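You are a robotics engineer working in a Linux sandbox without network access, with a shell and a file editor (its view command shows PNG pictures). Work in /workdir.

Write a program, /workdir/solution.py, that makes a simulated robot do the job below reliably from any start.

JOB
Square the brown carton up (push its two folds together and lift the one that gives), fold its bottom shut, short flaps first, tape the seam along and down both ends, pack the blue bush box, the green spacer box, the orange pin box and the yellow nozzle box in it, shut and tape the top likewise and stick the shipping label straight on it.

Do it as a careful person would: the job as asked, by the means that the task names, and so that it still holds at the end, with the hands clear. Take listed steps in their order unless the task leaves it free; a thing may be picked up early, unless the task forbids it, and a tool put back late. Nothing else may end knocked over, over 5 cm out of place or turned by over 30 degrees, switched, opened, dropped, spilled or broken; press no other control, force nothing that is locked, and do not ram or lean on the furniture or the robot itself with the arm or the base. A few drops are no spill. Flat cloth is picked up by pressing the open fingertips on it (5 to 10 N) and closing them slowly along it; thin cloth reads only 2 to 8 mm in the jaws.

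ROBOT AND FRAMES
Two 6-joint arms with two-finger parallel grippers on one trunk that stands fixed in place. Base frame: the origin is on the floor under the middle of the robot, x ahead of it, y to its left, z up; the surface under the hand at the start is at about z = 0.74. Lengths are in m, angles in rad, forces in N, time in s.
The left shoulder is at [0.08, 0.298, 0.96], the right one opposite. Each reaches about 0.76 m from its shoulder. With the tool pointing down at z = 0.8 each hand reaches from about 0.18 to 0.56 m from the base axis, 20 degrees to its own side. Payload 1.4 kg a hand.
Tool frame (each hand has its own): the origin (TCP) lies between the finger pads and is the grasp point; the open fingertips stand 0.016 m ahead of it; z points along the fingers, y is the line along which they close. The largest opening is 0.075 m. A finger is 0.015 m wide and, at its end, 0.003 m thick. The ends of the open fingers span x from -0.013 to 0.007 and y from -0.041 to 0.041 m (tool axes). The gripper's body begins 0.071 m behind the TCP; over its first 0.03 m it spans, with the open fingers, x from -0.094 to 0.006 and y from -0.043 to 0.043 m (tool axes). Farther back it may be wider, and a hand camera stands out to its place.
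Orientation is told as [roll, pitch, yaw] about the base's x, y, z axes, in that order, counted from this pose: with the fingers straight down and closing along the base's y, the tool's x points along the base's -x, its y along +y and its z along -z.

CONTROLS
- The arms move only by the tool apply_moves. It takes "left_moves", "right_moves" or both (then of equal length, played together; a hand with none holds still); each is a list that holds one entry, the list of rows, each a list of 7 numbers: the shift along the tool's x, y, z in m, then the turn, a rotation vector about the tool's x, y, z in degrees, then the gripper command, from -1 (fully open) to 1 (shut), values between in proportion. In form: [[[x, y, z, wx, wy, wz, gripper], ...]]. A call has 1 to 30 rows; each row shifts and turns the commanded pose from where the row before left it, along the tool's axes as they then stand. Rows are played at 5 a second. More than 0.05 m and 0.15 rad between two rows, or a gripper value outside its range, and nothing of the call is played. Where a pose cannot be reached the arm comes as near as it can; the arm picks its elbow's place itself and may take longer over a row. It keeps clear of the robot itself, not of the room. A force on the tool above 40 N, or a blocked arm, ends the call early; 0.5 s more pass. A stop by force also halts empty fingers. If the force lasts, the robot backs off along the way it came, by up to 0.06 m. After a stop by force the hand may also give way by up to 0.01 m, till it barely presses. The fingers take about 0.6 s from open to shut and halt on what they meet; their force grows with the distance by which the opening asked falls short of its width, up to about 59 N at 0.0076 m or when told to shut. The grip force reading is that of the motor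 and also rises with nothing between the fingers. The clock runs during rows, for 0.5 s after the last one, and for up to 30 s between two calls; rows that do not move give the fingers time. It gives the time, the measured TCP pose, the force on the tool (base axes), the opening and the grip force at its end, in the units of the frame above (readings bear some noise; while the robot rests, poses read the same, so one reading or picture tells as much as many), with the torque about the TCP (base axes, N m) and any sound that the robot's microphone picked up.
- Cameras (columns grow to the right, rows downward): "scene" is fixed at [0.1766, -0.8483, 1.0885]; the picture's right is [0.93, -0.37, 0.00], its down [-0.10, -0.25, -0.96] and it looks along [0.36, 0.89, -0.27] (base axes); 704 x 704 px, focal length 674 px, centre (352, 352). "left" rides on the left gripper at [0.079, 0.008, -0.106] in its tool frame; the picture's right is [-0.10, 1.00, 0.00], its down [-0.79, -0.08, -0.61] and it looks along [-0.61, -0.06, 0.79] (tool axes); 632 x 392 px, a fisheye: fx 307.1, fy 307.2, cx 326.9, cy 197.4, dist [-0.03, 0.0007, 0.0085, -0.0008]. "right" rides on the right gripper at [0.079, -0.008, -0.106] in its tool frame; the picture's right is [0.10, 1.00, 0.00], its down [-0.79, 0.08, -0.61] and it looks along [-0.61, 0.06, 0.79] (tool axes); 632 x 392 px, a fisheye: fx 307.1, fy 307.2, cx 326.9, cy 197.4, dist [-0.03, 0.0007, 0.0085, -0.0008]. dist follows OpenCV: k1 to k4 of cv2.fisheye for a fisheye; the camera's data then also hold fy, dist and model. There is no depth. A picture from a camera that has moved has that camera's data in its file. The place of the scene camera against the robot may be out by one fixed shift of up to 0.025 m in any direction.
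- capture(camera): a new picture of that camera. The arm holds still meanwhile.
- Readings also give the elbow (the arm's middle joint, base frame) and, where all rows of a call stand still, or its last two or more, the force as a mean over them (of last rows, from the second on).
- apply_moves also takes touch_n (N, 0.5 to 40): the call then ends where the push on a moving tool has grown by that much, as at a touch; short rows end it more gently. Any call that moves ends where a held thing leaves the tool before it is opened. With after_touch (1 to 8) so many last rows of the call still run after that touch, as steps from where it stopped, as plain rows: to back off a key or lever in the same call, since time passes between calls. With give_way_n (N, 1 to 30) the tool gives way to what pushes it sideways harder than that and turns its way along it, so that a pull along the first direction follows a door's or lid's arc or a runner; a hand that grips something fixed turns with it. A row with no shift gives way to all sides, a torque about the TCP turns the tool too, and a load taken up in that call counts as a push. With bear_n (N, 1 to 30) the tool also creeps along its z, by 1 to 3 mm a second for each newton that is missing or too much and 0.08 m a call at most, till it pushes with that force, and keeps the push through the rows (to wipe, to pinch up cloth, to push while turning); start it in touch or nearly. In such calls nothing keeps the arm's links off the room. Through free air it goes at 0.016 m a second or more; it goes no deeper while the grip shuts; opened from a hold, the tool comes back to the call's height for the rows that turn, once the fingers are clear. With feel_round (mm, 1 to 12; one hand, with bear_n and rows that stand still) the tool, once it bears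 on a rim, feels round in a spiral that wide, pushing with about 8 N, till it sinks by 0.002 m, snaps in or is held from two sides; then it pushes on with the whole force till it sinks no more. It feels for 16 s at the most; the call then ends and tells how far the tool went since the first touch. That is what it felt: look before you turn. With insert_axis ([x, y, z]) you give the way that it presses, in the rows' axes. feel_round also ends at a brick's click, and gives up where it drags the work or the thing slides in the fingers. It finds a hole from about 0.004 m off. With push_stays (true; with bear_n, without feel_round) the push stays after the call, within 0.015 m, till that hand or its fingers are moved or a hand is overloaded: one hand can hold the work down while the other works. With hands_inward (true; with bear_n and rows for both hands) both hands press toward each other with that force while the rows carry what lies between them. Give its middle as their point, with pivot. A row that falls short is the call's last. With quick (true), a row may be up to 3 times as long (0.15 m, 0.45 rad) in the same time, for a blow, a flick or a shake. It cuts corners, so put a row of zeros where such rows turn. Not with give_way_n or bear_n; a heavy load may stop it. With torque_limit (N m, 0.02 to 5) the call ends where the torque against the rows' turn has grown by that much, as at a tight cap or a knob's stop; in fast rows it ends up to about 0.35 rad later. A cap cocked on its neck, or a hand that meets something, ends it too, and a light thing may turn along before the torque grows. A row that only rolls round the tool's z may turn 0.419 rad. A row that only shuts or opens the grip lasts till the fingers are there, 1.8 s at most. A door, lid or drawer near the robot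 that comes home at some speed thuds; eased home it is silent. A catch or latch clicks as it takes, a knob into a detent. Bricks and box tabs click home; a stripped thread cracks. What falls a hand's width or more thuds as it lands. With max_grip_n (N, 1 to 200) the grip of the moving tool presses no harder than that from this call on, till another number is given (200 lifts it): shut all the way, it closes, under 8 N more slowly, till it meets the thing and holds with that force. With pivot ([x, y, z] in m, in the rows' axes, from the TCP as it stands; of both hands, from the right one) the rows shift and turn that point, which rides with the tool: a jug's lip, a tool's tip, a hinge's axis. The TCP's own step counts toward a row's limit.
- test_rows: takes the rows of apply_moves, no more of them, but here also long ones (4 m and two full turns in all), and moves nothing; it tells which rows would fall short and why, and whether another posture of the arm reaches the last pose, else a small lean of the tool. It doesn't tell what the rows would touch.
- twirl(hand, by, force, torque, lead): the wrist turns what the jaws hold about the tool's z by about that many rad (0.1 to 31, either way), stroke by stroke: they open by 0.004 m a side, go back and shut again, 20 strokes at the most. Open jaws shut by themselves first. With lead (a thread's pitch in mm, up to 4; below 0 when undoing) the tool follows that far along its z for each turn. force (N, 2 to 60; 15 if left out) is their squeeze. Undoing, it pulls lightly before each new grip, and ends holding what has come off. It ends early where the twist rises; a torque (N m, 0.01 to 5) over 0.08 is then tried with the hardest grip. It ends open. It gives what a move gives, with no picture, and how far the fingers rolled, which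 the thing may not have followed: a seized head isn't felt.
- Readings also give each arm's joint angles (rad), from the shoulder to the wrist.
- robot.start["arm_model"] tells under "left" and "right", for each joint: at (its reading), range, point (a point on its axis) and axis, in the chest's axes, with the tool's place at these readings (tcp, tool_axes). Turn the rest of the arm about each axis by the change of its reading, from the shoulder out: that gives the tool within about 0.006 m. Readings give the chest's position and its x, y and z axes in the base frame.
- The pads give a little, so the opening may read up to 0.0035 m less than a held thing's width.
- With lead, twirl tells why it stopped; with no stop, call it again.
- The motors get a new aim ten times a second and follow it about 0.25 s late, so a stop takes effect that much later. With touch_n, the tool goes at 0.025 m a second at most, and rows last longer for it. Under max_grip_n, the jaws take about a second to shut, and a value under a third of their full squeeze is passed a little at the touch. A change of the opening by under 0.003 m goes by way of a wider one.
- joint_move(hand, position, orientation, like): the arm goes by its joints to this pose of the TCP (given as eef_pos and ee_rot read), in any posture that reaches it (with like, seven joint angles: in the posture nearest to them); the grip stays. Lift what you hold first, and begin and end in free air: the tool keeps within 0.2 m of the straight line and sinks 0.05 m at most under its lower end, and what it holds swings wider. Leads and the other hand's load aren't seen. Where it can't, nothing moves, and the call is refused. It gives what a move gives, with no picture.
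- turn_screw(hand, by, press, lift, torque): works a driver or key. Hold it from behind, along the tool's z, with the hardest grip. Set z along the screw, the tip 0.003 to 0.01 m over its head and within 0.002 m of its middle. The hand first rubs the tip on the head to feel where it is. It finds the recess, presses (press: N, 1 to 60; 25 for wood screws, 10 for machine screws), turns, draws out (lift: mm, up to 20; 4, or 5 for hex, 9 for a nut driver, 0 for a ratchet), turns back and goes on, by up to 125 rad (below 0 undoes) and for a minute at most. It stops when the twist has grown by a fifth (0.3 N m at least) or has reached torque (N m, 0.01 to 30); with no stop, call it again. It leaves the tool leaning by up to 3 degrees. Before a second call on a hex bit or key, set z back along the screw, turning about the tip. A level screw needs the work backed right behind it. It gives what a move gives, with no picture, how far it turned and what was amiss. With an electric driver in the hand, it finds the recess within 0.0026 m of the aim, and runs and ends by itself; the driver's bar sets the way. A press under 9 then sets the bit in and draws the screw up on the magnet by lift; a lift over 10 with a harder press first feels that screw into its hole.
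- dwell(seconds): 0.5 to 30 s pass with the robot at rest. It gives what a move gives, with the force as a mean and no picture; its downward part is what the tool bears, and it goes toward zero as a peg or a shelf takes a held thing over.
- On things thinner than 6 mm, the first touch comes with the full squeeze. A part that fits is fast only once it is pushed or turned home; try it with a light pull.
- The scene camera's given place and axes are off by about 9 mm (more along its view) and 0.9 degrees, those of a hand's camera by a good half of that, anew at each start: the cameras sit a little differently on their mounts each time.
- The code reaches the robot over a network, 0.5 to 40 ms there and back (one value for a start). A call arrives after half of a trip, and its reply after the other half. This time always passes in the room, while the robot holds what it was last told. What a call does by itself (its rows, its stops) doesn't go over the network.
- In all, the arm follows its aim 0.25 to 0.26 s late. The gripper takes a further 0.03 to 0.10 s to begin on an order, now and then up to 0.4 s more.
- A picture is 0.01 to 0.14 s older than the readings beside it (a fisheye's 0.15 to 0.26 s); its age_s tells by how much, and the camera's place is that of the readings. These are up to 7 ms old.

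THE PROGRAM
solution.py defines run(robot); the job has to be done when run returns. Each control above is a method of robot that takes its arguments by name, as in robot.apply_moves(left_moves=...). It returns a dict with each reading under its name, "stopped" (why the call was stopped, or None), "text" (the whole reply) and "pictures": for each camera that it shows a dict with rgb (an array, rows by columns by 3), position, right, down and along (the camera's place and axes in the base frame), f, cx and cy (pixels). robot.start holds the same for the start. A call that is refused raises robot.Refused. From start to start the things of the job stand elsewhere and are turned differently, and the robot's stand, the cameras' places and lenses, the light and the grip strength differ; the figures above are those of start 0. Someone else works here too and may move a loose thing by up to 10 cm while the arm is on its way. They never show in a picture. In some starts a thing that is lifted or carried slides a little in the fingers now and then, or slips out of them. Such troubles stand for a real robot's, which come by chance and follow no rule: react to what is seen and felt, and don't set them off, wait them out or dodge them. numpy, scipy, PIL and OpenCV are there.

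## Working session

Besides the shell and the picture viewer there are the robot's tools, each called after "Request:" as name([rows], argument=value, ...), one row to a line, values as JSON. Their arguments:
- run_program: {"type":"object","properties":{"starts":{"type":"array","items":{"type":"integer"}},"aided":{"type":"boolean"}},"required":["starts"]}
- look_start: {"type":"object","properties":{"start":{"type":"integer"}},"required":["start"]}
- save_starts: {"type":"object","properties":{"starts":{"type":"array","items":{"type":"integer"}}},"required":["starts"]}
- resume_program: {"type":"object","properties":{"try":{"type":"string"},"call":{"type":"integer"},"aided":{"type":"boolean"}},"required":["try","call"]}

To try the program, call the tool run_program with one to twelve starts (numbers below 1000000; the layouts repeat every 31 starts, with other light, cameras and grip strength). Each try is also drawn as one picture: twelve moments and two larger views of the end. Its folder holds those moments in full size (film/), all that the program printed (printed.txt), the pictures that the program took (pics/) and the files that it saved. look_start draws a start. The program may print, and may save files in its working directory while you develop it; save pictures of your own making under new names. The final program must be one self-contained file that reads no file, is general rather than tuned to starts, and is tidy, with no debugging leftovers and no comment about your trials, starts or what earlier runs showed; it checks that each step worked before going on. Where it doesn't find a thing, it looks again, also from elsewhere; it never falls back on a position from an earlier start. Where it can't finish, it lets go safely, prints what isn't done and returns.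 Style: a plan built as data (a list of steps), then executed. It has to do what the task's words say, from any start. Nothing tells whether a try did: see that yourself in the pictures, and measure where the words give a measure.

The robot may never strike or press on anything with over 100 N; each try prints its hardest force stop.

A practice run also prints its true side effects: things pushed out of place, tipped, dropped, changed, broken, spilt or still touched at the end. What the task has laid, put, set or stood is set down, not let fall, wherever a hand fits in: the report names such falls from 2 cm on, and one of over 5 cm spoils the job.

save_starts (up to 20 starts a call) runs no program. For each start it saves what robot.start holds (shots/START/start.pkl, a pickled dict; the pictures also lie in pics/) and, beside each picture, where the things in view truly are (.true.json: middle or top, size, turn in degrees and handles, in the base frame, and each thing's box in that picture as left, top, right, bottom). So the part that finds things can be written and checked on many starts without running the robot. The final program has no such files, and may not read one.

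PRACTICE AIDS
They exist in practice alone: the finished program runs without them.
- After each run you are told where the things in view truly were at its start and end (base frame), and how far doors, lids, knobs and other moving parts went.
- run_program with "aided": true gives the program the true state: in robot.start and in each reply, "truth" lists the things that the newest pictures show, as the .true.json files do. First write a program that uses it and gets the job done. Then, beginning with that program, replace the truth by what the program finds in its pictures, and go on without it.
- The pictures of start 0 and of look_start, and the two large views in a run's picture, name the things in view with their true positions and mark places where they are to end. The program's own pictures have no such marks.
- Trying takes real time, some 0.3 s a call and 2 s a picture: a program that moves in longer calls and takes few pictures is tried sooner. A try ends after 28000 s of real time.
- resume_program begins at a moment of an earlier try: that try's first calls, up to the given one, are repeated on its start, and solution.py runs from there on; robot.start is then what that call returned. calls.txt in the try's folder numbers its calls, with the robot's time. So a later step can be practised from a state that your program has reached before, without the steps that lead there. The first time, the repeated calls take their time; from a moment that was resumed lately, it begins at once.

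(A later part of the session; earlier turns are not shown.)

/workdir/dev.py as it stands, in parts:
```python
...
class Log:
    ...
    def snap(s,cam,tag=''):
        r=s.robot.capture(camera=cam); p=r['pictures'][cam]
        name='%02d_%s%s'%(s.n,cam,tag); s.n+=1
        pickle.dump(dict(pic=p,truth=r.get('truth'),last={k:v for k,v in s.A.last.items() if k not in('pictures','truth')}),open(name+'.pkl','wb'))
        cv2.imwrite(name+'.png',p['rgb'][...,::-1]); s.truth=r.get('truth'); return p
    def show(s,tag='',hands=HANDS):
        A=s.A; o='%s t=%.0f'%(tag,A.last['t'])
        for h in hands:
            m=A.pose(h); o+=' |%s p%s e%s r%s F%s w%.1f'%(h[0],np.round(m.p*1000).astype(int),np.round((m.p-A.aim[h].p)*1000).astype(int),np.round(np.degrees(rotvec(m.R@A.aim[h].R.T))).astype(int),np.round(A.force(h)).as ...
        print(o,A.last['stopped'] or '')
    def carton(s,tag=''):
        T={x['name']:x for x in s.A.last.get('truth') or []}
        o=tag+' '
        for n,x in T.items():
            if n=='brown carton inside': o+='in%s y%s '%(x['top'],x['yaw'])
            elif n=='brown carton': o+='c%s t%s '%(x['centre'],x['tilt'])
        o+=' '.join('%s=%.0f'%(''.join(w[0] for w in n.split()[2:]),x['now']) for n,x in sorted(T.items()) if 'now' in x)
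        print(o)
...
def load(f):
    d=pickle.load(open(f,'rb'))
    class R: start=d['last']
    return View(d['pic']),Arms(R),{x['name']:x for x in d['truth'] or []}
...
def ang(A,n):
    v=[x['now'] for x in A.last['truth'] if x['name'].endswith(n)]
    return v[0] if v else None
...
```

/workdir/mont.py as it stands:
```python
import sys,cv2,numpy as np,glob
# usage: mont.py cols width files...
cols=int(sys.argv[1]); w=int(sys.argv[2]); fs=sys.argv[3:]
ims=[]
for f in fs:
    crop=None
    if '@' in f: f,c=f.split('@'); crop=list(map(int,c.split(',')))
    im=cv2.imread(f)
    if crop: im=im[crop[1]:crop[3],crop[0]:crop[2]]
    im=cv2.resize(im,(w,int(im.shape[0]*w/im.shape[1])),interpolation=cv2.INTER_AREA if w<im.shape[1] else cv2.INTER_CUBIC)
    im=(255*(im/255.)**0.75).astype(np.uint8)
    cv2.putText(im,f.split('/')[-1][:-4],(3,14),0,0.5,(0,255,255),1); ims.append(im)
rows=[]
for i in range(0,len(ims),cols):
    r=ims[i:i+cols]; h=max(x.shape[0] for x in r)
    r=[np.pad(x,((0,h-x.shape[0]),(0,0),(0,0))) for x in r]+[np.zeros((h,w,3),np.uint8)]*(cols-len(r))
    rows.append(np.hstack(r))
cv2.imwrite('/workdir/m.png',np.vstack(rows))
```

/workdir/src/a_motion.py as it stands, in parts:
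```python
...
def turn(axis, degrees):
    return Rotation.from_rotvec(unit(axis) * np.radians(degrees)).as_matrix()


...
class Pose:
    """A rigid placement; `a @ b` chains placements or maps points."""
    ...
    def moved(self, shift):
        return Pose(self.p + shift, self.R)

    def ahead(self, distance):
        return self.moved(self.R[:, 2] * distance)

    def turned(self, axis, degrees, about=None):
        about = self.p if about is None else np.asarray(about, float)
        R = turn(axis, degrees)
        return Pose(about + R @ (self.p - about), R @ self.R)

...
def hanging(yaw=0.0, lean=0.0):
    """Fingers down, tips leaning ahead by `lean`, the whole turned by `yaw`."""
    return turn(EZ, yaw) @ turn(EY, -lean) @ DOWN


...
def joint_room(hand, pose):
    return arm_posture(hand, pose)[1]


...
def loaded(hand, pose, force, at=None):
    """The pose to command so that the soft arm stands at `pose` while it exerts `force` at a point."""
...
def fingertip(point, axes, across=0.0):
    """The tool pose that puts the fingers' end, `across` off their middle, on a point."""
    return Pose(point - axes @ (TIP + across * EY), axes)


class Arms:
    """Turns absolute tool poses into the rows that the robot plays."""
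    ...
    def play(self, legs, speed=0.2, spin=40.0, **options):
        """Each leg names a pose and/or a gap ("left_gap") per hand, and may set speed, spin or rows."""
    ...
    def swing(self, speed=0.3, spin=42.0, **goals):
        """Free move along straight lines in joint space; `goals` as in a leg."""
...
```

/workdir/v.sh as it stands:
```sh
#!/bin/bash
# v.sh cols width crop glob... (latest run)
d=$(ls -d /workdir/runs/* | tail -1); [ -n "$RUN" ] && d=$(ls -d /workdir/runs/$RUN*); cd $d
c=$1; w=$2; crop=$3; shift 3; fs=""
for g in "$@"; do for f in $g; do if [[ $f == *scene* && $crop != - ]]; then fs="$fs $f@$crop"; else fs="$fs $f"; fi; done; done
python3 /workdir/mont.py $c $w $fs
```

View /workdir/m.png

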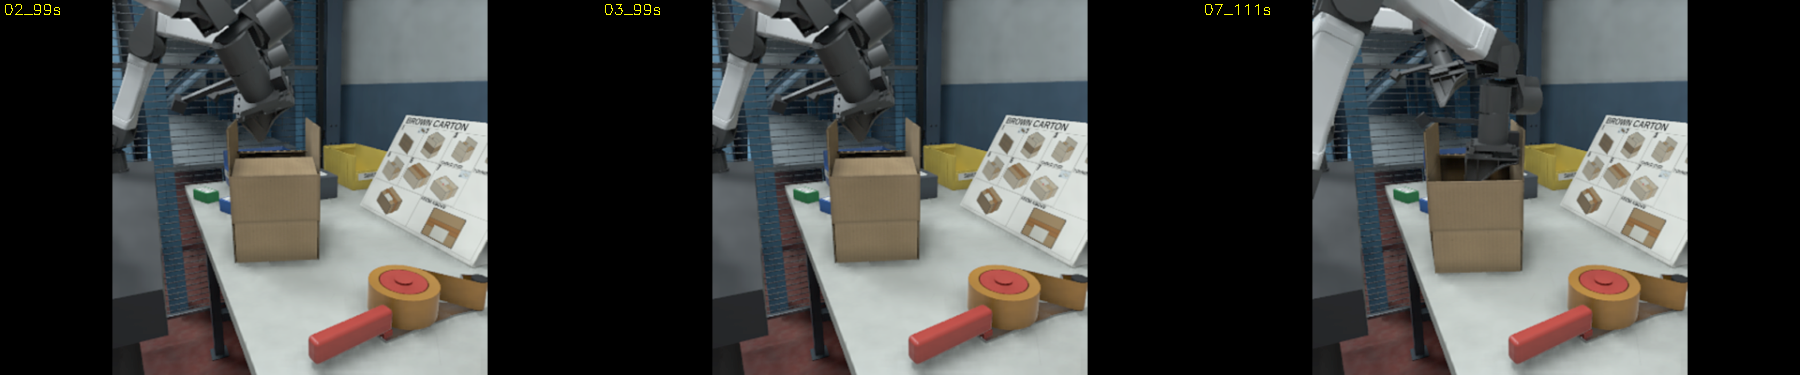

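```bash
cd /workdir; sed -n 60,68p runs/027_start0/calls.txt | tr '\n' ';'; cat > solution.py <<'E'
import sys; sys.path.insert(0,'/workdir')
from dev import *
C=Pose([.409,-.135,.923],turn(EZ,-8))
def pin(a,lean=60): return C@Pose([-.098,.087,.066],hanging(0,lean)).turned(EX,a,[0,.085,.0035])
P=lambda u,z,l,y=-.02:C@fingertip(vec(u,y,z),hanging(0,l))
def run(robot):
    A=Arms(robot); L=Log(robot,A); a=lambda:ang(A,'right bottom flap')
    A.swing(left=pin(0).ahead(-.06),left_gap=.04,right=P(-.075,.13,20),right_gap=0)
    A.play([dict(left=pin(0)),dict(left_gap=0,rows=3)],speed=.1); L.carton()
    A.go('right',P(-.075,.04,5),P(-.08,-.02,3),P(-.09,-.045,0),speed=.1); L.show(str(a()),['right']); L.snap('scene')
    for F in (0,4,8,14):
        A.go('right',loaded('right',P(-.11,-.05,-3),C.R@vec(-F,0,0)),speed=.05); L.show(str(a()),['right'])
    L.snap('scene')
    A.go('right',P(-.09,-.045,0),P(-.07,-.02,3),P(-.075,.06,10)); L.carton('rest')
    L.snap('scene')
if __name__=='__main__':
    for l in (50,60,70,80): print(l,[joint_room('left',pin(a,l)).round(2) for a in (0,20,40,65)],[joint_room('left',pin(a,l).moved([0,0,-.085])).round(2) for a in (0,20,40,65)])
    print([joint_room('right',x) for x in (P(-.075,.13,20),P(-.075,.04,5),P(-.11,-.05,-3))])
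E
python3 solution.py
```

```text
60 95.1 s apply_moves;61 99.0 s apply_moves;62 100.1 s apply_moves;63 101.2 s apply_moves;64 105.6 s apply_moves;65 106.7 s apply_moves;66 107.7 s apply_moves;67 107.7 s capture;68 110.3 s apply_moves;50 [np.float64(0.86), np.float64(0.52), np.float64(-0.01), np.float64(-0.78)] [np.float64(0.86), np.float64(0.65), np.float64(0.32), np.float64(-0.61)]
60 [np.float64(0.71), np.float64(0.53), np.float64(0.36), np.float64(-0.44)] [np.float64(0.71), np.float64(0.53), np.float64(0.36), np.float64(-0.13)]
70 [np.float64(0.58), np.float64(0.42), np.float64(0.28), np.float64(0.12)] [np.float64(0.58), np.float64(0.42), np.float64(0.28), np.float64(0.12)]
80 [np.float64(0.47), np.float64(0.36), np.float64(0.26), np.float64(0.17)] [np.float64(0.47), np.float64(0.36), np.float64(0.26), np.float64(0.17)]
[np.float64(0.12438121302255234), np.float64(0.2598316679334045), np.float64(0.5148106585598704)]
```

Request:
resume_program(try="027_start0", call=66, aided=true)

```text
start 0: the program ran to its end; ended at 122 s after 11 calls; force stops 0; side effects: pk carton front bottom is still touched; picture: runs/030_start0/film.png
truly, at the start (base frame, m): brown carton middle [0.45, -0.045, 0.742], turned -90.0 degrees; blue bush box middle [0.367, 0.144, 0.759], turned -154.0 degrees; brown carton inside top [0.405, -0.045, 0.828], turned -90.0 degrees; green spacer box middle [0.307, 0.296, 0.757], turned -155.0 degrees; orange pin box middle [0.516, 0.154, 0.755], turned 67.0 degrees; yellow nozzle box middle [0.435, 0.281, 0.758], turned -174.0 degrees; shipping label middle [0.62, 0.205, 0.815], turned -90.0 degrees; brown carton front bottom flap middle [0.356, -0.045, 0.742], turned to 0.0 degrees (shut 90.0, open 0.0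); brown carton left bottom flap middle [0.36, -0.01, 0.749], turned to 0.0 degrees (shut 90.0, open 0.0); brown carton back bottom flap middle [0.356, -0.215, 0.752], turned to 0.0 degrees (shut 90.0, open 0.0); brown carton left wall middle [0.45, -0.01, 0.749], turned to 2.0 degrees (shut 90.0, open 0.0); brown carton right bottom flap middle [0.36, -0.25, 0.745], turned to -0.0 degrees (shut 90.0, open 0.0); brown carton back wall middle [0.45, -0.215, 0.752], turned to 178.0 degrees (shut 90.0, open 0.0); notes bin middle [0.52, 0.415, 0.802], turned -90.0 degrees; brown carton right wall middle [0.45, -0.25, 0.745], turned to 2.0 degrees (shut 90.0, open 0.0); brown carton left top flap middle [0.54, -0.01, 0.749], turned to 0.0 degrees (shut 90.0, open 0.0)
truly, at the end (base frame, m): brown carton middle [0.422, -0.044, 0.877], turned 171.0 degrees; blue bush box middle [0.367, 0.144, 0.759], turned -154.0 degrees; brown carton inside top [0.408, -0.13, 0.922], turned 171.0 degrees; green spacer box middle [0.307, 0.296, 0.757], turned -155.0 degrees; orange pin box middle [0.521, 0.14, 0.755], turned 76.0 degrees; yellow nozzle box middle [0.435, 0.281, 0.758], turned -174.0 degrees; shipping label middle [0.62, 0.205, 0.815], turned -90.0 degrees; brown carton right bottom flap middle [0.326, -0.118, 0.918], turned to 98.5 degrees (shut 90.0, open 0.0); brown carton back bottom flap middle [0.387, -0.215, 0.971], turned to -1.4 degrees (shut 90.0, open 0.0); brown carton front bottom flap middle [0.422, -0.045, 0.971], turned to 0.5 degrees (shut 90.0, open 0.0); brown carton right wall middle [0.284, -0.109, 0.878], turned to 87.7 degrees (shut 90.0, open 0.0); brown carton back wall middle [0.387, -0.214, 0.877], turned to 92.3 degrees (shut 90.0, open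 0.0); brown carton left bottom flap middle [0.486, -0.141, 0.94], turned to 67.2 degrees (shut 90.0, open 0.0); brown carton right top flap middle [0.284, -0.109, 0.788], turned to 0.0 degrees (shut 90.0, open 0.0); brown carton front top flap middle [0.421, -0.044, 0.783], turned to 0.2 degrees (shut 90.0, open 0.0); brown carton left wall middle [0.524, -0.149, 0.876], turned to 87.7 degrees (shut 90.0, open 0.0)
truly, parts that move: brown carton front bottom flap turns from 90 (shut) to 0 (open) degrees: 0 at the start, 0 to 0.8 on the way, 0.5 at the end; brown carton left bottom flap turns from 90 (shut) to 0 (open) degrees: 0 at the start, 0 to 67.4 on the way, 67.2 at the end; brown carton back bottom flap turns from 90 (shut) to 0 (open) degrees: 0 at the start, -1.7 to 0.6 on the way, -1.4 at the end; brown carton left wall turns from 90 (shut) to 0 (open) degrees: 2 at the start, 2 to 89.2 on the way, 87.7 at the end; brown carton right bottom flap turns from 90 (shut) to 0 (open) degrees: -0 at the start, -0 to 172 on the way, 98.5 at the end; brown carton back wall turns from 90 (shut) to 0 (open) degrees: 178 at the start, 90.8 to 178 on the way, 92.3 at the end; brown carton right wall turns from 90 (shut) to 0 (open) degrees: 2 at the start, 2 to 89.2 on the way, 87.7 at the end; brown carton left top flap turns from 90 (shut) to 0 (open) degrees: 0 at the start, 0 to 1 on the way, 1 at the end
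 c[0.425, -0.04, 0.877] t90 bbf=-1 btf=0 bw=92 fbf=1 ftf=1 lbf=67 lw=88 rbf=69 rtf=0 rw=88
143.0 t=116 |r p[ 323 -140  895] e[8 2 1] r[ 0 -2  0] F[ 0 -1  1] w0.0 
160.6 t=117 |r p[ 308 -139  888] e[11  0 -1] r[ 0 -3  0] F[5 0 2] w0.0 
172.0 t=118 |r p[ 295 -141  890] e[16  1 -3] r[ 0 -4  0] F[5 0 1] w0.0 
172.0 t=119 |r p[ 291 -143  891] e[27  1 -6] r[ 0 -6  0] F[ 7 -1  1] w0.0 
172.0 t=120 |r p[ 284 -144  892] e[ 43   2 -14] r[  0 -11   1] F[11 -2  4] w0.0 
rest c[0.422, -0.044, 0.877] t90 bbf=-1 btf=1 bw=92 fbf=0 ftf=0 ltf=1 lw=88 rtf=0 rw=88
```

```bash
cd /workdir; ./v.sh 3 450 0,0,600,570 '0*.png'
```

```text
(no output)
```

View /workdir/m.png

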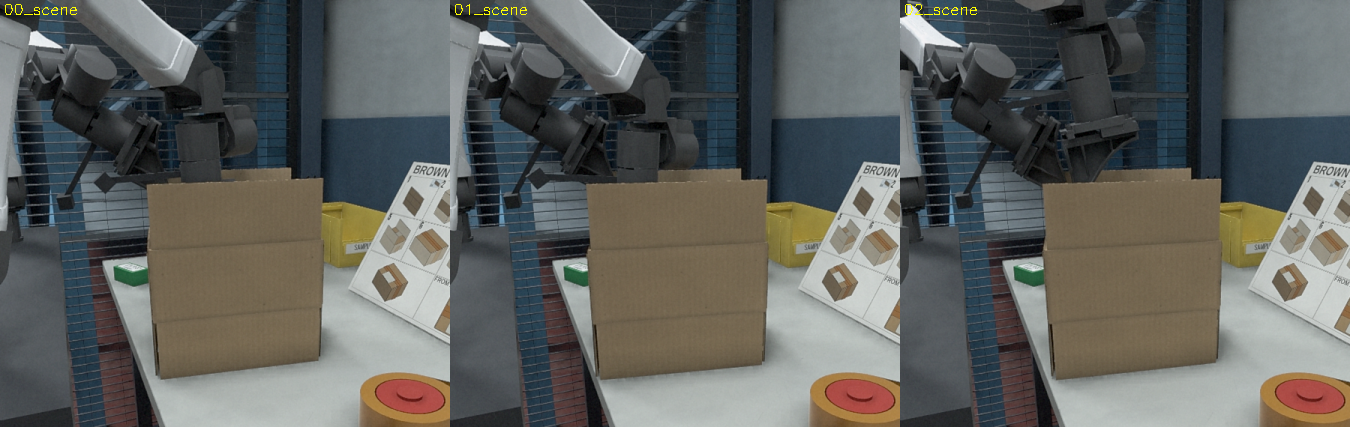

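```bash
cd /workdir && ls && cat src/a_motion.py && cat src/b_camera.py && cat dev.py
```

```text
__pycache__
dev.py
kin0.py
lay.py
m.png
m1.png
m2.png
mont.py
pics
runs
shots
solution.py
src
start0
t1.py
t2.py
t3.py
tr.py
v.sh
z.png
import cv2
import numpy as np
from scipy import ndimage
from scipy.optimize import least_squares
from scipy.spatial.transform import Rotation

HANDS = ("left", "right")
SIDE = {"left": 1.0, "right": -1.0}
TABLE = 0.74
EX, EY, EZ = np.eye(3)
DOWN = np.diag([-1.0, 1.0, -1.0])
OPENING = 0.075
WRIST = np.array([-0.044, 0.0, -0.1663])
UPPER_ARM, FOREARM, WRIST_LINK, BEND = 0.264, 0.2522, 0.074, 0.24
JOINT_RANGE = np.array([[-2.58, 2.58], [-1.536, 2.059], [0.035, 3.054],
                        [-1.536, 1.536], [0.035, 3.107], [-2.059, 2.059]])
STIFFNESS = np.array([325.0, 320.0, 320.0, 13.5, 13.5, 11.0])
TIP = np.array([-0.002, 0.0, 0.016])


class Failed(Exception):
    """A step could not be done."""


def vec(*values):
    return np.array(values, float)


def unit(v):
    v = np.asarray(v, float)
    return v / np.linalg.norm(v)


def turn(axis, degrees):
    return Rotation.from_rotvec(unit(axis) * np.radians(degrees)).as_matrix()


def rotvec(matrix):
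    return Rotation.from_matrix(matrix).as_rotvec()


def wrap(degrees, period=360.0):
    return (degrees + period / 2) % period - period / 2


class Pose:
    """A rigid placement; `a @ b` chains placements or maps points."""

    def __init__(self, p=(0, 0, 0), R=None):
        self.p = np.array(p, float)
        self.R = np.eye(3) if R is None else np.array(R, float)

    def __matmul__(self, other):
        if isinstance(other, Pose):
            return Pose(self.p + self.R @ other.p, self.R @ other.R)
        return np.asarray(other, float) @ self.R.T + self.p

    def inv(self):
        return Pose(-self.R.T @ self.p, self.R.T)

    def moved(self, shift):
        return Pose(self.p + shift, self.R)

    def ahead(self, distance):
        return self.moved(self.R[:, 2] * distance)

    def turned(self, axis, degrees, about=None):
        about = self.p if about is None else np.asarray(about, float)
        R = turn(axis, degrees)
        return Pose(about + R @ (self.p - about), R @ self.R)

    def toward(self, other, share):
        step = Rotation.from_rotvec(share * rotvec(self.R.T @ other.R)).as_matrix()
        return Pose(self.p + share * (other.p - self.p), self.R @ step)

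    def apart(self, other):
        return np.linalg.norm(other.p - self.p), np.linalg.norm(rotvec(self.R.T @ other.R))

    @property
    def yaw(self):
        return np.degrees(np.arctan2(self.R[1, 0], self.R[0, 0]))


def tool_axes(along, closing):
    """Tool orientation with the fingers pointing `along` and tool y near `closing`."""
    z = unit(along)
    y = unit(np.asarray(closing, float) - z * np.dot(closing, z))
    return np.column_stack([np.cross(y, z), y, z])


def hanging(yaw=0.0, lean=0.0):
    """Fingers down, tips leaning ahead by `lean`, the whole turned by `yaw`."""
    return turn(EZ, yaw) @ turn(EY, -lean) @ DOWN


def shoulder(hand):
    return vec(0.06, 0.3 * SIDE[hand], 0.96)


def bearing(hand, point):
    d = np.asarray(point)[:2] - shoulder(hand)[:2]
    return np.degrees(np.arctan2(d[1], d[0]))


def arm_posture(hand, pose):
    """Joint angles, room left to the nearest joint end (rad) and the arm's joint points."""
    wrist = pose @ WRIST
    d = wrist - shoulder(hand)
    azimuth = np.arctan2(d[1], d[0])
    out = vec(np.cos(azimuth), np.sin(azimuth), 0)
    across = vec(-out[1], out[0], 0)
    z = pose.R[:, 2]
    swing = np.arcsin(np.clip(z @ across, -1, 1))
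    pitch = np.arctan2(z[2], z @ out)
    link = out * np.cos(pitch) + EZ * np.sin(pitch)
    normal = np.cross(across, link)
    roll = np.arctan2(np.cross(normal, pose.R[:, 0]) @ z, normal @ pose.R[:, 0])
    root = shoulder(hand) + 0.02 * out
    end = wrist - WRIST_LINK * link
    r, h = (end - root) @ out, (end - root)[2]
    cosine = (r * r + h * h - UPPER_ARM ** 2 - FOREARM ** 2) / (2 * UPPER_ARM * FOREARM)
    elbow = np.arccos(np.clip(cosine, -1, 1))
    rise = np.arctan2(h, r) + np.arctan2(FOREARM * np.sin(elbow), UPPER_ARM + FOREARM * np.cos(elbow))
    q = vec(-SIDE[hand] * azimuth, np.pi / 2 - rise, elbow + BEND, rise - elbow - pitch - BEND,
            np.pi / 2 + SIDE[hand] * swing, -SIDE[hand] * roll)
    room = min(np.min(q - JOINT_RANGE[:, 0]), np.min(JOINT_RANGE[:, 1] - q), 2.0 * (0.985 - cosine))
    joints = [root, root + UPPER_ARM * (out * np.cos(rise) + EZ * np.sin(rise)), end, wrist]
    return q, room, joints


def arm_pose(hand, q):
    """The tool pose at the given joint angles."""
    lean = np.degrees(np.pi - q[1] - q[2] - q[3])
    R = hanging(np.degrees(-SIDE[hand] * q[0]), lean)
    out = turn(EZ, np.degrees(-SIDE[hand] * q[0])) @ EX
    wrist = shoulder(hand) + 0.02 * out + WRIST_LINK * R[:, 2]
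    for length, rise in ((UPPER_ARM, np.pi / 2 - q[1]), (FOREARM, np.pi / 2 - q[1] - q[2] + BEND)):
        wrist += length * (out * np.cos(rise) + EZ * np.sin(rise))
    R = R @ turn(EX, -SIDE[hand] * np.degrees(q[4] - np.pi / 2)) @ turn(EZ, -SIDE[hand] * np.degrees(q[5]))
    return Pose(wrist - R @ WRIST, R)


def joint_room(hand, pose):
    return arm_posture(hand, pose)[1]


def within_reach(hand, pose):
    """The pose itself or, turned as little as need be about the fingertips, one that the arm can take."""
    q, room, _ = arm_posture(hand, pose)
    if room > 0.02:
        return pose
    low, high = JOINT_RANGE[:, 0] + vec(0.03, 0.03, 0.44, 0.03, 0.03, 0.03), JOINT_RANGE[:, 1] - 0.03

    def misses(angles):
        other = arm_pose(hand, angles)
        return np.r_[other @ TIP - pose @ TIP, 0.03 * rotvec(pose.R.T @ other.R)]

    return arm_pose(hand, least_squares(misses, np.clip(q, low + 0.01, high - 0.01), bounds=(low, high),
                                        max_nfev=15).x)


def loaded(hand, pose, force, at=None):
    """The pose to command so that the soft arm stands at `pose` while it exerts `force` at a point."""
    pose = within_reach(hand, pose)
    q = arm_posture(hand, pose)[0]
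    lever = TIP if at is None else pose.inv() @ at
    torque = vec(*[(arm_pose(hand, q + step) @ lever - pose @ lever) @ force for step in 1e-4 * np.eye(6)])
    return arm_pose(hand, q + torque / 1e-4 / STIFFNESS)


def fingertip(point, axes, across=0.0):
    """The tool pose that puts the fingers' end, `across` off their middle, on a point."""
    return Pose(point - axes @ (TIP + across * EY), axes)


class Arms:
    """Turns absolute tool poses into the rows that the robot plays."""

    def __init__(self, robot):
        self.robot = robot
        self.last = robot.start
        self.aim = {h: self.pose(h) for h in HANDS}
        self.gap = {h: self.width(h) for h in HANDS}

    def pose(self, hand):
        R = Rotation.from_euler("xyz", self.last[hand + "_ee_rot"]).as_matrix()
        return Pose(self.last[hand + "_eef_pos"], R @ DOWN)

    def width(self, hand):
        return self.last[hand + "_gripper_width"]

    def force(self, hand):
        return np.array(self.last.get(hand + "_mean force", self.last[hand + "_contact_force"]))

    def play(self, legs, speed=0.2, spin=40.0, **options):
        """Each leg names a pose and/or a gap ("left_gap") per hand, and may set speed, spin or rows."""
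        hands = [h for h in HANDS if any(h in leg or h + "_gap" in leg for leg in legs)]
        at, gap = dict(self.aim), dict(self.gap)
        track = []
        for leg in legs:
            count = leg.get("rows", 1)
            for h in hands:
                far, angle = at[h].apart(leg.get(h, at[h]))
                count = max(count, far / min(0.048, leg.get("speed", speed) / 5),
                            angle / min(0.145, np.radians(leg.get("spin", spin)) / 5))
            count = int(np.ceil(count - 1e-6))
            for h in hands:
                gap[h] = leg.get(h + "_gap", gap[h])
            for i in range(1, count + 1):
                track.append({h: (within_reach(h, at[h].toward(leg.get(h, at[h]), i / count)), gap[h])
                              for h in hands})
            at = {h: leg.get(h, at[h]) for h in HANDS}
        for first in range(0, len(track), 30):
            rows = {h: [] for h in hands}
            aim = dict(self.aim)
            for moment in track[first:first + 30]:
                for h in hands:
                    pose, opening = moment[h]
                    step = aim[h].inv() @ pose
                    grip = float(np.clip(1 - 2 * opening / OPENING, -1, 1))
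                    rows[h].append([*step.p.tolist(), *np.degrees(rotvec(step.R)).tolist(), grip])
                    aim[h], self.gap[h] = pose, opening
            self.last = self.robot.apply_moves(**{h + "_moves": [rows[h]] for h in hands}, **options)
            self.aim = aim
            if self.last["stopped"] or "out of reach" in self.last["text"]:
                self.settle(*hands)
                return self.last["stopped"] or "out of reach"
        return None

    def settle(self, *hands):
        """Take the measured poses for the commanded ones."""
        for h in hands:
            self.aim[h] = self.pose(h)

    def go(self, hand, *poses, gap=None, **options):
        legs = [{hand: pose} for pose in poses] or [{hand: self.aim[hand]}]
        if gap is not None:
            legs[0][hand + "_gap"] = gap
        return self.play(legs, **options)

    def swing(self, speed=0.3, spin=42.0, **goals):
        """Free move along straight lines in joint space; `goals` as in a leg."""
        ends = {h: (arm_posture(h, self.aim[h])[0], arm_posture(h, within_reach(h, goals[h]))[0])
                for h in HANDS if h in goals}
        count = max(2, int(np.ceil(max(np.abs(b - a).max() for a, b in ends.values()) / 0.11)))
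        legs = [{**goals, **{h: arm_pose(h, a + (b - a) * i / count) for h, (a, b) in ends.items()}}
                for i in range(1, count + 1)]
        return self.play(legs, speed=speed, spin=spin)


class View:
    """One picture with its camera model; `pose` maps camera axes (right, down, along) to the base."""

    def __init__(self, picture):
        self.rgb = np.asarray(picture["rgb"])
        axes = np.column_stack([picture["right"], picture["down"], picture["along"]])
        self.pose = Pose(picture["position"], Rotation.from_matrix(axes).as_matrix())
        self.focal = vec(picture["f"], picture.get("fy", picture["f"]))
        self.centre = vec(picture["cx"], picture["cy"]) - 0.5
        self.dist = picture.get("dist")

    def _bend(self, theta):
        return theta * (1 + sum(k * theta ** (2 * i + 2) for i, k in enumerate(self.dist)))

    def project(self, points, pose=None):
        c = (pose or self.pose).inv() @ points
        if self.dist is None:
            return c[..., :2] / np.maximum(c[..., 2:], 1e-3) * self.focal + self.centre
        r = np.linalg.norm(c[..., :2], axis=-1, keepdims=True) + 1e-12
        return c[..., :2] / r * self._bend(np.arctan2(r, c[..., 2:])) * self.focal + self.centre

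    def rays(self, pixels):
        m = (np.asarray(pixels, float) - self.centre) / self.focal
        r = np.linalg.norm(m, axis=-1, keepdims=True) + 1e-12
        theta = np.arctan(r)
        if self.dist is not None:
            theta = r.copy()
            for _ in range(6):
                theta += r - self._bend(theta)
        return np.concatenate([m / r * np.sin(theta), np.cos(theta)], -1) @ self.pose.R.T

    def on_level(self, pixels, z):
        d = self.rays(pixels)
        return self.pose.p + d * (z - self.pose.p[2]) / np.minimum(d[..., 2:], -1e-3)

    def inside(self, pixels, margin=2):
        h, w = self.rgb.shape[:2]
        ok = np.all((pixels >= margin) & (pixels <= vec(w - 1 - margin, h - 1 - margin)), -1)
        if self.dist is not None:
            ok &= np.linalg.norm(pixels - self.centre, axis=-1) < 1.03 * self.focal[0]
        return ok
import glob, os, sys, time, pickle
for _f in sorted(glob.glob('/workdir/src/*.py')):
    exec(compile(open(_f).read(), _f, 'exec'))
np.set_printoptions(precision=3,suppress=True,linewidth=170)
class Log:
    def __init__(s,robot,A): s.robot,s.A,s.n=robot,A,0
    def snap(s,cam,tag=''):
        r=s.robot.capture(camera=cam); p=r['pictures'][cam]
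        name='%02d_%s%s'%(s.n,cam,tag); s.n+=1
        pickle.dump(dict(pic=p,truth=r.get('truth'),last={k:v for k,v in s.A.last.items() if k not in('pictures','truth')}),open(name+'.pkl','wb'))
        cv2.imwrite(name+'.png',p['rgb'][...,::-1]); s.truth=r.get('truth'); return p
    def show(s,tag='',hands=HANDS):
        A=s.A; o='%s t=%.0f'%(tag,A.last['t'])
        for h in hands:
            m=A.pose(h); o+=' |%s p%s e%s r%s F%s w%.1f'%(h[0],np.round(m.p*1000).astype(int),np.round((m.p-A.aim[h].p)*1000).astype(int),np.round(np.degrees(rotvec(m.R@A.aim[h].R.T))).astype(int),np.round(A.force(h)).astype(int),A.width(h)*1000)
        print(o,A.last['stopped'] or '')
    def carton(s,tag=''):
        T={x['name']:x for x in s.A.last.get('truth') or []}
        o=tag+' '
        for n,x in T.items():
            if n=='brown carton inside': o+='in%s y%s '%(x['top'],x['yaw'])
            elif n=='brown carton': o+='c%s t%s '%(x['centre'],x['tilt'])
        o+=' '.join('%s=%.0f'%(''.join(w[0] for w in n.split()[2:]),x['now']) for n,x in sorted(T.items()) if 'now' in x)
        print(o)
_play=Arms.play
def _checked(self,legs,**k):
    for leg in legs:
        for h in HANDS:
            if h in leg and joint_room(h,leg[h])<0.0:
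                a=leg[h].apart(within_reach(h,leg[h]))
                if a[1]>.1 or a[0]>.006: print('UNREACH',h,leg[h].p,np.round(a,3))
    r=_play(self,legs,**k)
    for l in self.last['text'].split('\n'):
        if not l.startswith(('left_','right_','t:','chest','stops so')) and 'joints allow' not in l: print('   NOTE',l[:200])
    return r
Arms.play=_checked
def load(f):
    d=pickle.load(open(f,'rb'))
    class R: start=d['last']
    return View(d['pic']),Arms(R),{x['name']:x for x in d['truth'] or []}
def draw(im,v,pts,col=(0,255,0),s=1,closed=False,pose=None):
    pts=np.array(pts,float)
    if closed: pts=np.vstack([pts,pts[:1]])
    P=np.vstack([np.linspace(a,b,12) for a,b in zip(pts[:-1],pts[1:])])
    uv=(v.project(P,pose)+.5)*s-.5
    cv2.polylines(im,[np.round(np.clip(uv,-5000,5000)*8).astype(np.int32)],False,col,1,cv2.LINE_AA,3)
def canvas(v,s=1): return cv2.resize(np.ascontiguousarray(v.rgb[...,::-1]),None,fx=s,fy=s,interpolation=cv2.INTER_CUBIC)
def ang(A,n):
    v=[x['now'] for x in A.last['truth'] if x['name'].endswith(n)]
    return v[0] if v else None
def watch(A,n,ts):
    o=[ang(A,n)]
    for t in ts:
        A.last=A.robot.dwell(seconds=t); o.append(ang(A,n))
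    print('watch',n,ts,o)
HIST=[]
_p2=Arms.play
def _logged(self,legs,**k):
    r=_p2(self,legs,**k)
    HIST.append(dict(aim={h:(p.p,p.R) for h,p in self.aim.items()},last={k:v for k,v in self.last.items() if k!='pictures'}))
    pickle.dump(HIST,open('hist.pk','wb')); return r
Arms.play=_logged
def true_carton(A,z=.923):
    T={x['name'][13:]:x for x in A.last['truth'] if x['name'].startswith('brown')}
    l,r=vec(*T['left wall']['centre']),vec(*T['right wall']['centre']); d=l-r
    return Pose(vec(*((l+r)/2)[:2],z),turn(EZ,wrap(np.degrees(np.arctan2(d[1],d[0])),180)))
```

```bash
cd /workdir && cat solution.py && cat v.sh && cat t3.py | head -40 && ls runs && tail -5 runs/030_start0/calls.txt && cat runs/030_start0/printed.txt | tail -30
```

```text
import sys; sys.path.insert(0,'/workdir')
from dev import *
C=Pose([.409,-.135,.923],turn(EZ,-8))
def pin(a,lean=60): return C@Pose([-.098,.087,.066],hanging(0,lean)).turned(EX,a,[0,.085,.0035])
P=lambda u,z,l,y=-.02:C@fingertip(vec(u,y,z),hanging(0,l))
def run(robot):
    A=Arms(robot); L=Log(robot,A); a=lambda:ang(A,'right bottom flap')
    A.swing(left=pin(0).ahead(-.06),left_gap=.04,right=P(-.075,.13,20),right_gap=0)
    A.play([dict(left=pin(0)),dict(left_gap=0,rows=3)],speed=.1); L.carton()
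    A.go('right',P(-.075,.04,5),P(-.08,-.02,3),P(-.09,-.045,0),speed=.1); L.show(str(a()),['right']); L.snap('scene')
    for F in (0,4,8,14):
        A.go('right',loaded('right',P(-.11,-.05,-3),C.R@vec(-F,0,0)),speed=.05); L.show(str(a()),['right'])
    L.snap('scene')
    A.go('right',P(-.09,-.045,0),P(-.07,-.02,3),P(-.075,.06,10)); L.carton('rest')
    L.snap('scene')
if __name__=='__main__':
    for l in (50,60,70,80): print(l,[joint_room('left',pin(a,l)).round(2) for a in (0,20,40,65)],[joint_room('left',pin(a,l).moved([0,0,-.085])).round(2) for a in (0,20,40,65)])
    print([joint_room('right',x) for x in (P(-.075,.13,20),P(-.075,.04,5),P(-.11,-.05,-3))])
#!/bin/bash
# v.sh cols width crop glob... (latest run)
d=$(ls -d /workdir/runs/* | tail -1); [ -n "$RUN" ] && d=$(ls -d /workdir/runs/$RUN*); cd $d
c=$1; w=$2; crop=$3; shift 3; fs=""
for g in "$@"; do for f in $g; do if [[ $f == *scene* && $crop != - ]]; then fs="$fs $f@$crop"; else fs="$fs $f"; fi; done; done
python3 /workdir/mont.py $c $w $fs
from dev import *
def clamp(h,c,half,phi,sig,cam,yaw=0):
    n=-SIDE[h]*EY; d=vec(np.sin(np.radians(phi)),0,-np.cos(np.radians(phi)))
    z=np.sin(np.radians(sig))*n+np.cos(np.radians(sig))*d
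    R=tool_axes(z,np.cross(n,d))
    if R[:,0]@n*cam<0: R=R@turn(EZ,180)
    return Pose(c,turn(EZ,yaw))@fingertip(-n*half,R)
if __name__=='__main__':
  for half,zs in ((.1235,(.83,.91,.88)),(.0885,(.88,.93,.86)),(.0885,(.86,.88,.79))):
    for x,y,yaw in ((.38,-.1,0),(.43,-.1,0),(.43,-.1,-15),(.38,-.15,-20),(.43,0,0)):
      o=''
      for h in HANDS:
        for cam in (1,-1):
          best=max((min(joint_room(h,clamp(h,vec(x,y,z),half,p-45*i,s,cam,yaw)) for i,z in enumerate(zs)),s,p) for s in (55,65,75) for p in range(30,131,10))
          o+=' %s%+d %.2f s%d p%d'%(h[0],cam,*best)
      print(half,zs[0],x,y,yaw,o)
003_start0
004_start0
005_start0
006_start0
007_start0
008_start0
009_start0
010_start0
011_start0
012_start0
013_start0
014_start0
015_start0
016_start0
017_start0
018_start0
019_start0
020_start0
021_start0
022_start0
023_start0
024_start0
025_start0
026_start0
027_start0
028_start0
029_start0
030_start0
73 119.2 s apply_moves
74 120.3 s apply_moves
75 120.3 s capture
76 122.1 s apply_moves
77 122.1 s capture
 c[0.425, -0.04, 0.877] t90 bbf=-1 btf=0 bw=92 fbf=1 ftf=1 lbf=67 lw=88 rbf=69 rtf=0 rw=88
143.0 t=116 |r p[ 323 -140  895] e[8 2 1] r[ 0 -2  0] F[ 0 -1  1] w0.0 
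160.6 t=117 |r p[ 308 -139  888] e[11  0 -1] r[ 0 -3  0] F[5 0 2] w0.0 
172.0 t=118 |r p[ 295 -141  890] e[16  1 -3] r[ 0 -4  0] F[5 0 1] w0.0 
172.0 t=119 |r p[ 291 -143  891] e[27  1 -6] r[ 0 -6  0] F[ 7 -1  1] w0.0 
172.0 t=120 |r p[ 284 -144  892] e[ 43   2 -14] r[  0 -11   1] F[11 -2  4] w0.0 
rest c[0.422, -0.044, 0.877] t90 bbf=-1 btf=1 bw=92 fbf=0 ftf=0 ltf=1 lw=88 rtf=0 rw=88
```

```bash
cd /workdir && ls runs/030_start0 && ./v.sh 3 600 - '0*scene.png' && cat runs/014_start0/solution.py && python3 - <<'E'
import pickle
h=pickle.load(open('runs/030_start0/hist.pk','rb'))
for x in h[-1]['last']['truth']: print(x)
E
```

```text
00_scene.pkl
00_scene.png
01_scene.pkl
01_scene.png
02_scene.pkl
02_scene.png
calls.txt
film
film.png
hist.pk
pics
printed.txt
solution.py
import sys; sys.path.insert(0,'/workdir')
from dev import *
ROL=vec(.235,-.033,0)
def gun(p,heading,tilt,side=0):
    t=turn(EZ,heading)@EX; R=np.column_stack([-EZ,-t,np.cross(EZ,t)]); R=turn(t,side)@turn(np.cross(EZ,t),tilt)@R
    return Pose(vec(*p)-R@ROL,R)
gr=Pose([.035,0,-.008],hanging(0,30))
def run(robot):
    A=Arms(robot); L=Log(robot,A); A.gap['right']=0
    Y=-.13
    A.aim['right']=gun([.45,Y,.80],180,20)@gr
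    def gs(t=''): 
        x=[x for x in A.last['truth'] if 'gun' in x['name']][0]; d=np.array(x['centre'])-x['handles'][0]
        print(t,'roller',(A.pose('right')@gr.inv())@ROL,A.force('right'),'side %.1f tilt %.1f'%(np.degrees(np.arctan2(d[1],-d[2])),np.degrees(np.arctan2(d[0],-d[2]))-10.4),x['tilt'],x['yaw'])
    A.go('right',gun([.49,Y,.80],180,20,4)@gr,speed=.1)
    for tilt in (20,-10):
        A.go('right',gun([.47,Y,.80],180,tilt,4)@gr,speed=.1)
        A.go('right',gun([.47,Y,.745],180,tilt,4)@gr,speed=.05); gs('down')
        A.last=robot.dwell(seconds=1)
        A.go('right',gun([.44,Y,.745],180,tilt,5)@gr,speed=.03); gs('roll')
        A.go('right',gun([.41,Y,.735],180,tilt,7)@gr,speed=.03); gs('roll')
        A.go('right',gun([.37,Y,.80],180,tilt,4)@gr,speed=.05); gs('air')
        L.snap('scene')
if __name__=='__main__':
    for t in (20,-15,-40): P=gun([.47,-.13,.8],180,t)@gr;print(P.p,arm_posture('right',P)[:2])
{'name': 'brown carton', 'centre': [0.422, -0.044, 0.877], 'size': [0.24, 0.101, 0.004], 'yaw': 171.0, 'tilt': 90, 'foot_top_z': [0.826, 0.928]}
{'name': 'blue bush box', 'centre': [0.367, 0.144, 0.759], 'size': [0.05, 0.08, 0.038], 'yaw': -154.0, 'tilt': 0, 'foot_top_z': [0.74, 0.778]}
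{'name': 'green spacer box', 'centre': [0.307, 0.296, 0.757], 'size': [0.045, 0.08, 0.034], 'yaw': -155.0, 'tilt': 0, 'foot_top_z': [0.74, 0.774]}
{'name': 'orange pin box', 'centre': [0.521, 0.14, 0.755], 'size': [0.04, 0.075, 0.03], 'yaw': 76.0, 'tilt': 0, 'foot_top_z': [0.74, 0.77]}
{'name': 'yellow nozzle box', 'centre': [0.435, 0.281, 0.758], 'size': [0.045, 0.07, 0.036], 'yaw': -174.0, 'tilt': 0, 'foot_top_z': [0.74, 0.776]}
{'name': 'shipping label', 'centre': [0.62, 0.205, 0.815], 'size': [0.076, 0.114, 0.0], 'yaw': -90.0, 'tilt': 0, 'foot_top_z': [0.814, 0.816]}
{'name': 'brown carton back bottom flap', 'centre': [0.387, -0.215, 0.971], 'handles': [[0.349, -0.21, 1.006]], 'moves': 'turns', 'axis': [-0.99, 0.16, 0.0], 'pivot': [0.387, -0.214, 0.928], 'now': -1.4, 'shut_open': [90.0, 0.0]}
{'name': 'brown carton front bottom flap', 'centre': [0.422, -0.045, 0.971], 'handles': [[0.461, -0.051, 1.005]], 'moves': 'turns', 'axis': [0.99, -0.16, 0.0], 'pivot': [0.422, -0.044, 0.928], 'now': 0.5, 'shut_open': [90.0, 0.0]}
{'name': 'brown carton right wall', 'centre': [0.284, -0.109, 0.878], 'moves': 'turns', 'axis': [0.0, 0.0, 1.0], 'pivot': [0.303, -0.026, 0.878], 'now': 87.7, 'shut_open': [90.0, 0.0]}
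{'name': 'brown carton back wall', 'centre': [0.387, -0.214, 0.877], 'moves': 'turns', 'axis': [0.0, 0.0, 1.0], 'pivot': [0.269, -0.193, 0.878], 'now': 92.3, 'shut_open': [90.0, 0.0]}
{'name': 'brown carton right top flap', 'centre': [0.284, -0.109, 0.788], 'handles': [[0.283, -0.109, 0.753]], 'moves': 'turns', 'axis': [-0.2, -0.98, 0.0], 'pivot': [0.284, -0.109, 0.831], 'now': 0.0, 'shut_open': [90.0, 0.0]}
{'name': 'brown carton front top flap', 'centre': [0.421, -0.044, 0.783], 'handles': [[0.421, -0.044, 0.748]], 'moves': 'turns', 'axis': [-0.99, 0.16, 0.0], 'pivot': [0.421, -0.044, 0.826], 'now': 0.2, 'shut_open': [90.0, 0.0]}
{'name': 'brown carton left wall', 'centre': [0.524, -0.149, 0.876], 'moves': 'turns', 'axis': [0.0, 0.0, 1.0], 'pivot': [0.505, -0.232, 0.876], 'now': 87.7, 'shut_open': [90.0, 0.0]}
{'name': 'brown carton back top flap', 'centre': [0.386, -0.214, 0.783], 'handles': [[0.386, -0.213, 0.748]], 'moves': 'turns', 'axis': [0.99, -0.16, 0.0], 'pivot': [0.386, -0.214, 0.826], 'now': 0.7, 'shut_open': [90.0, 0.0]}
{'name': 'brown carton left top flap', 'centre': [0.523, -0.149, 0.787], 'handles': [[0.522, -0.149, 0.752]], 'moves': 'turns', 'axis': [0.2, 0.98, 0.0], 'pivot': [0.524, -0.149, 0.83], 'now': 1.0, 'shut_open': [90.0, 0.0]}
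{'name': 'red tape gun', 'centre': [0.474, -0.456, 0.769], 'size': [0.307, 0.125, 0.058], 'yaw': 10.0, 'tilt': 0, 'foot_top_z': [0.74, 0.798], 'handles': [[0.385, -0.489, 0.769]]}
```

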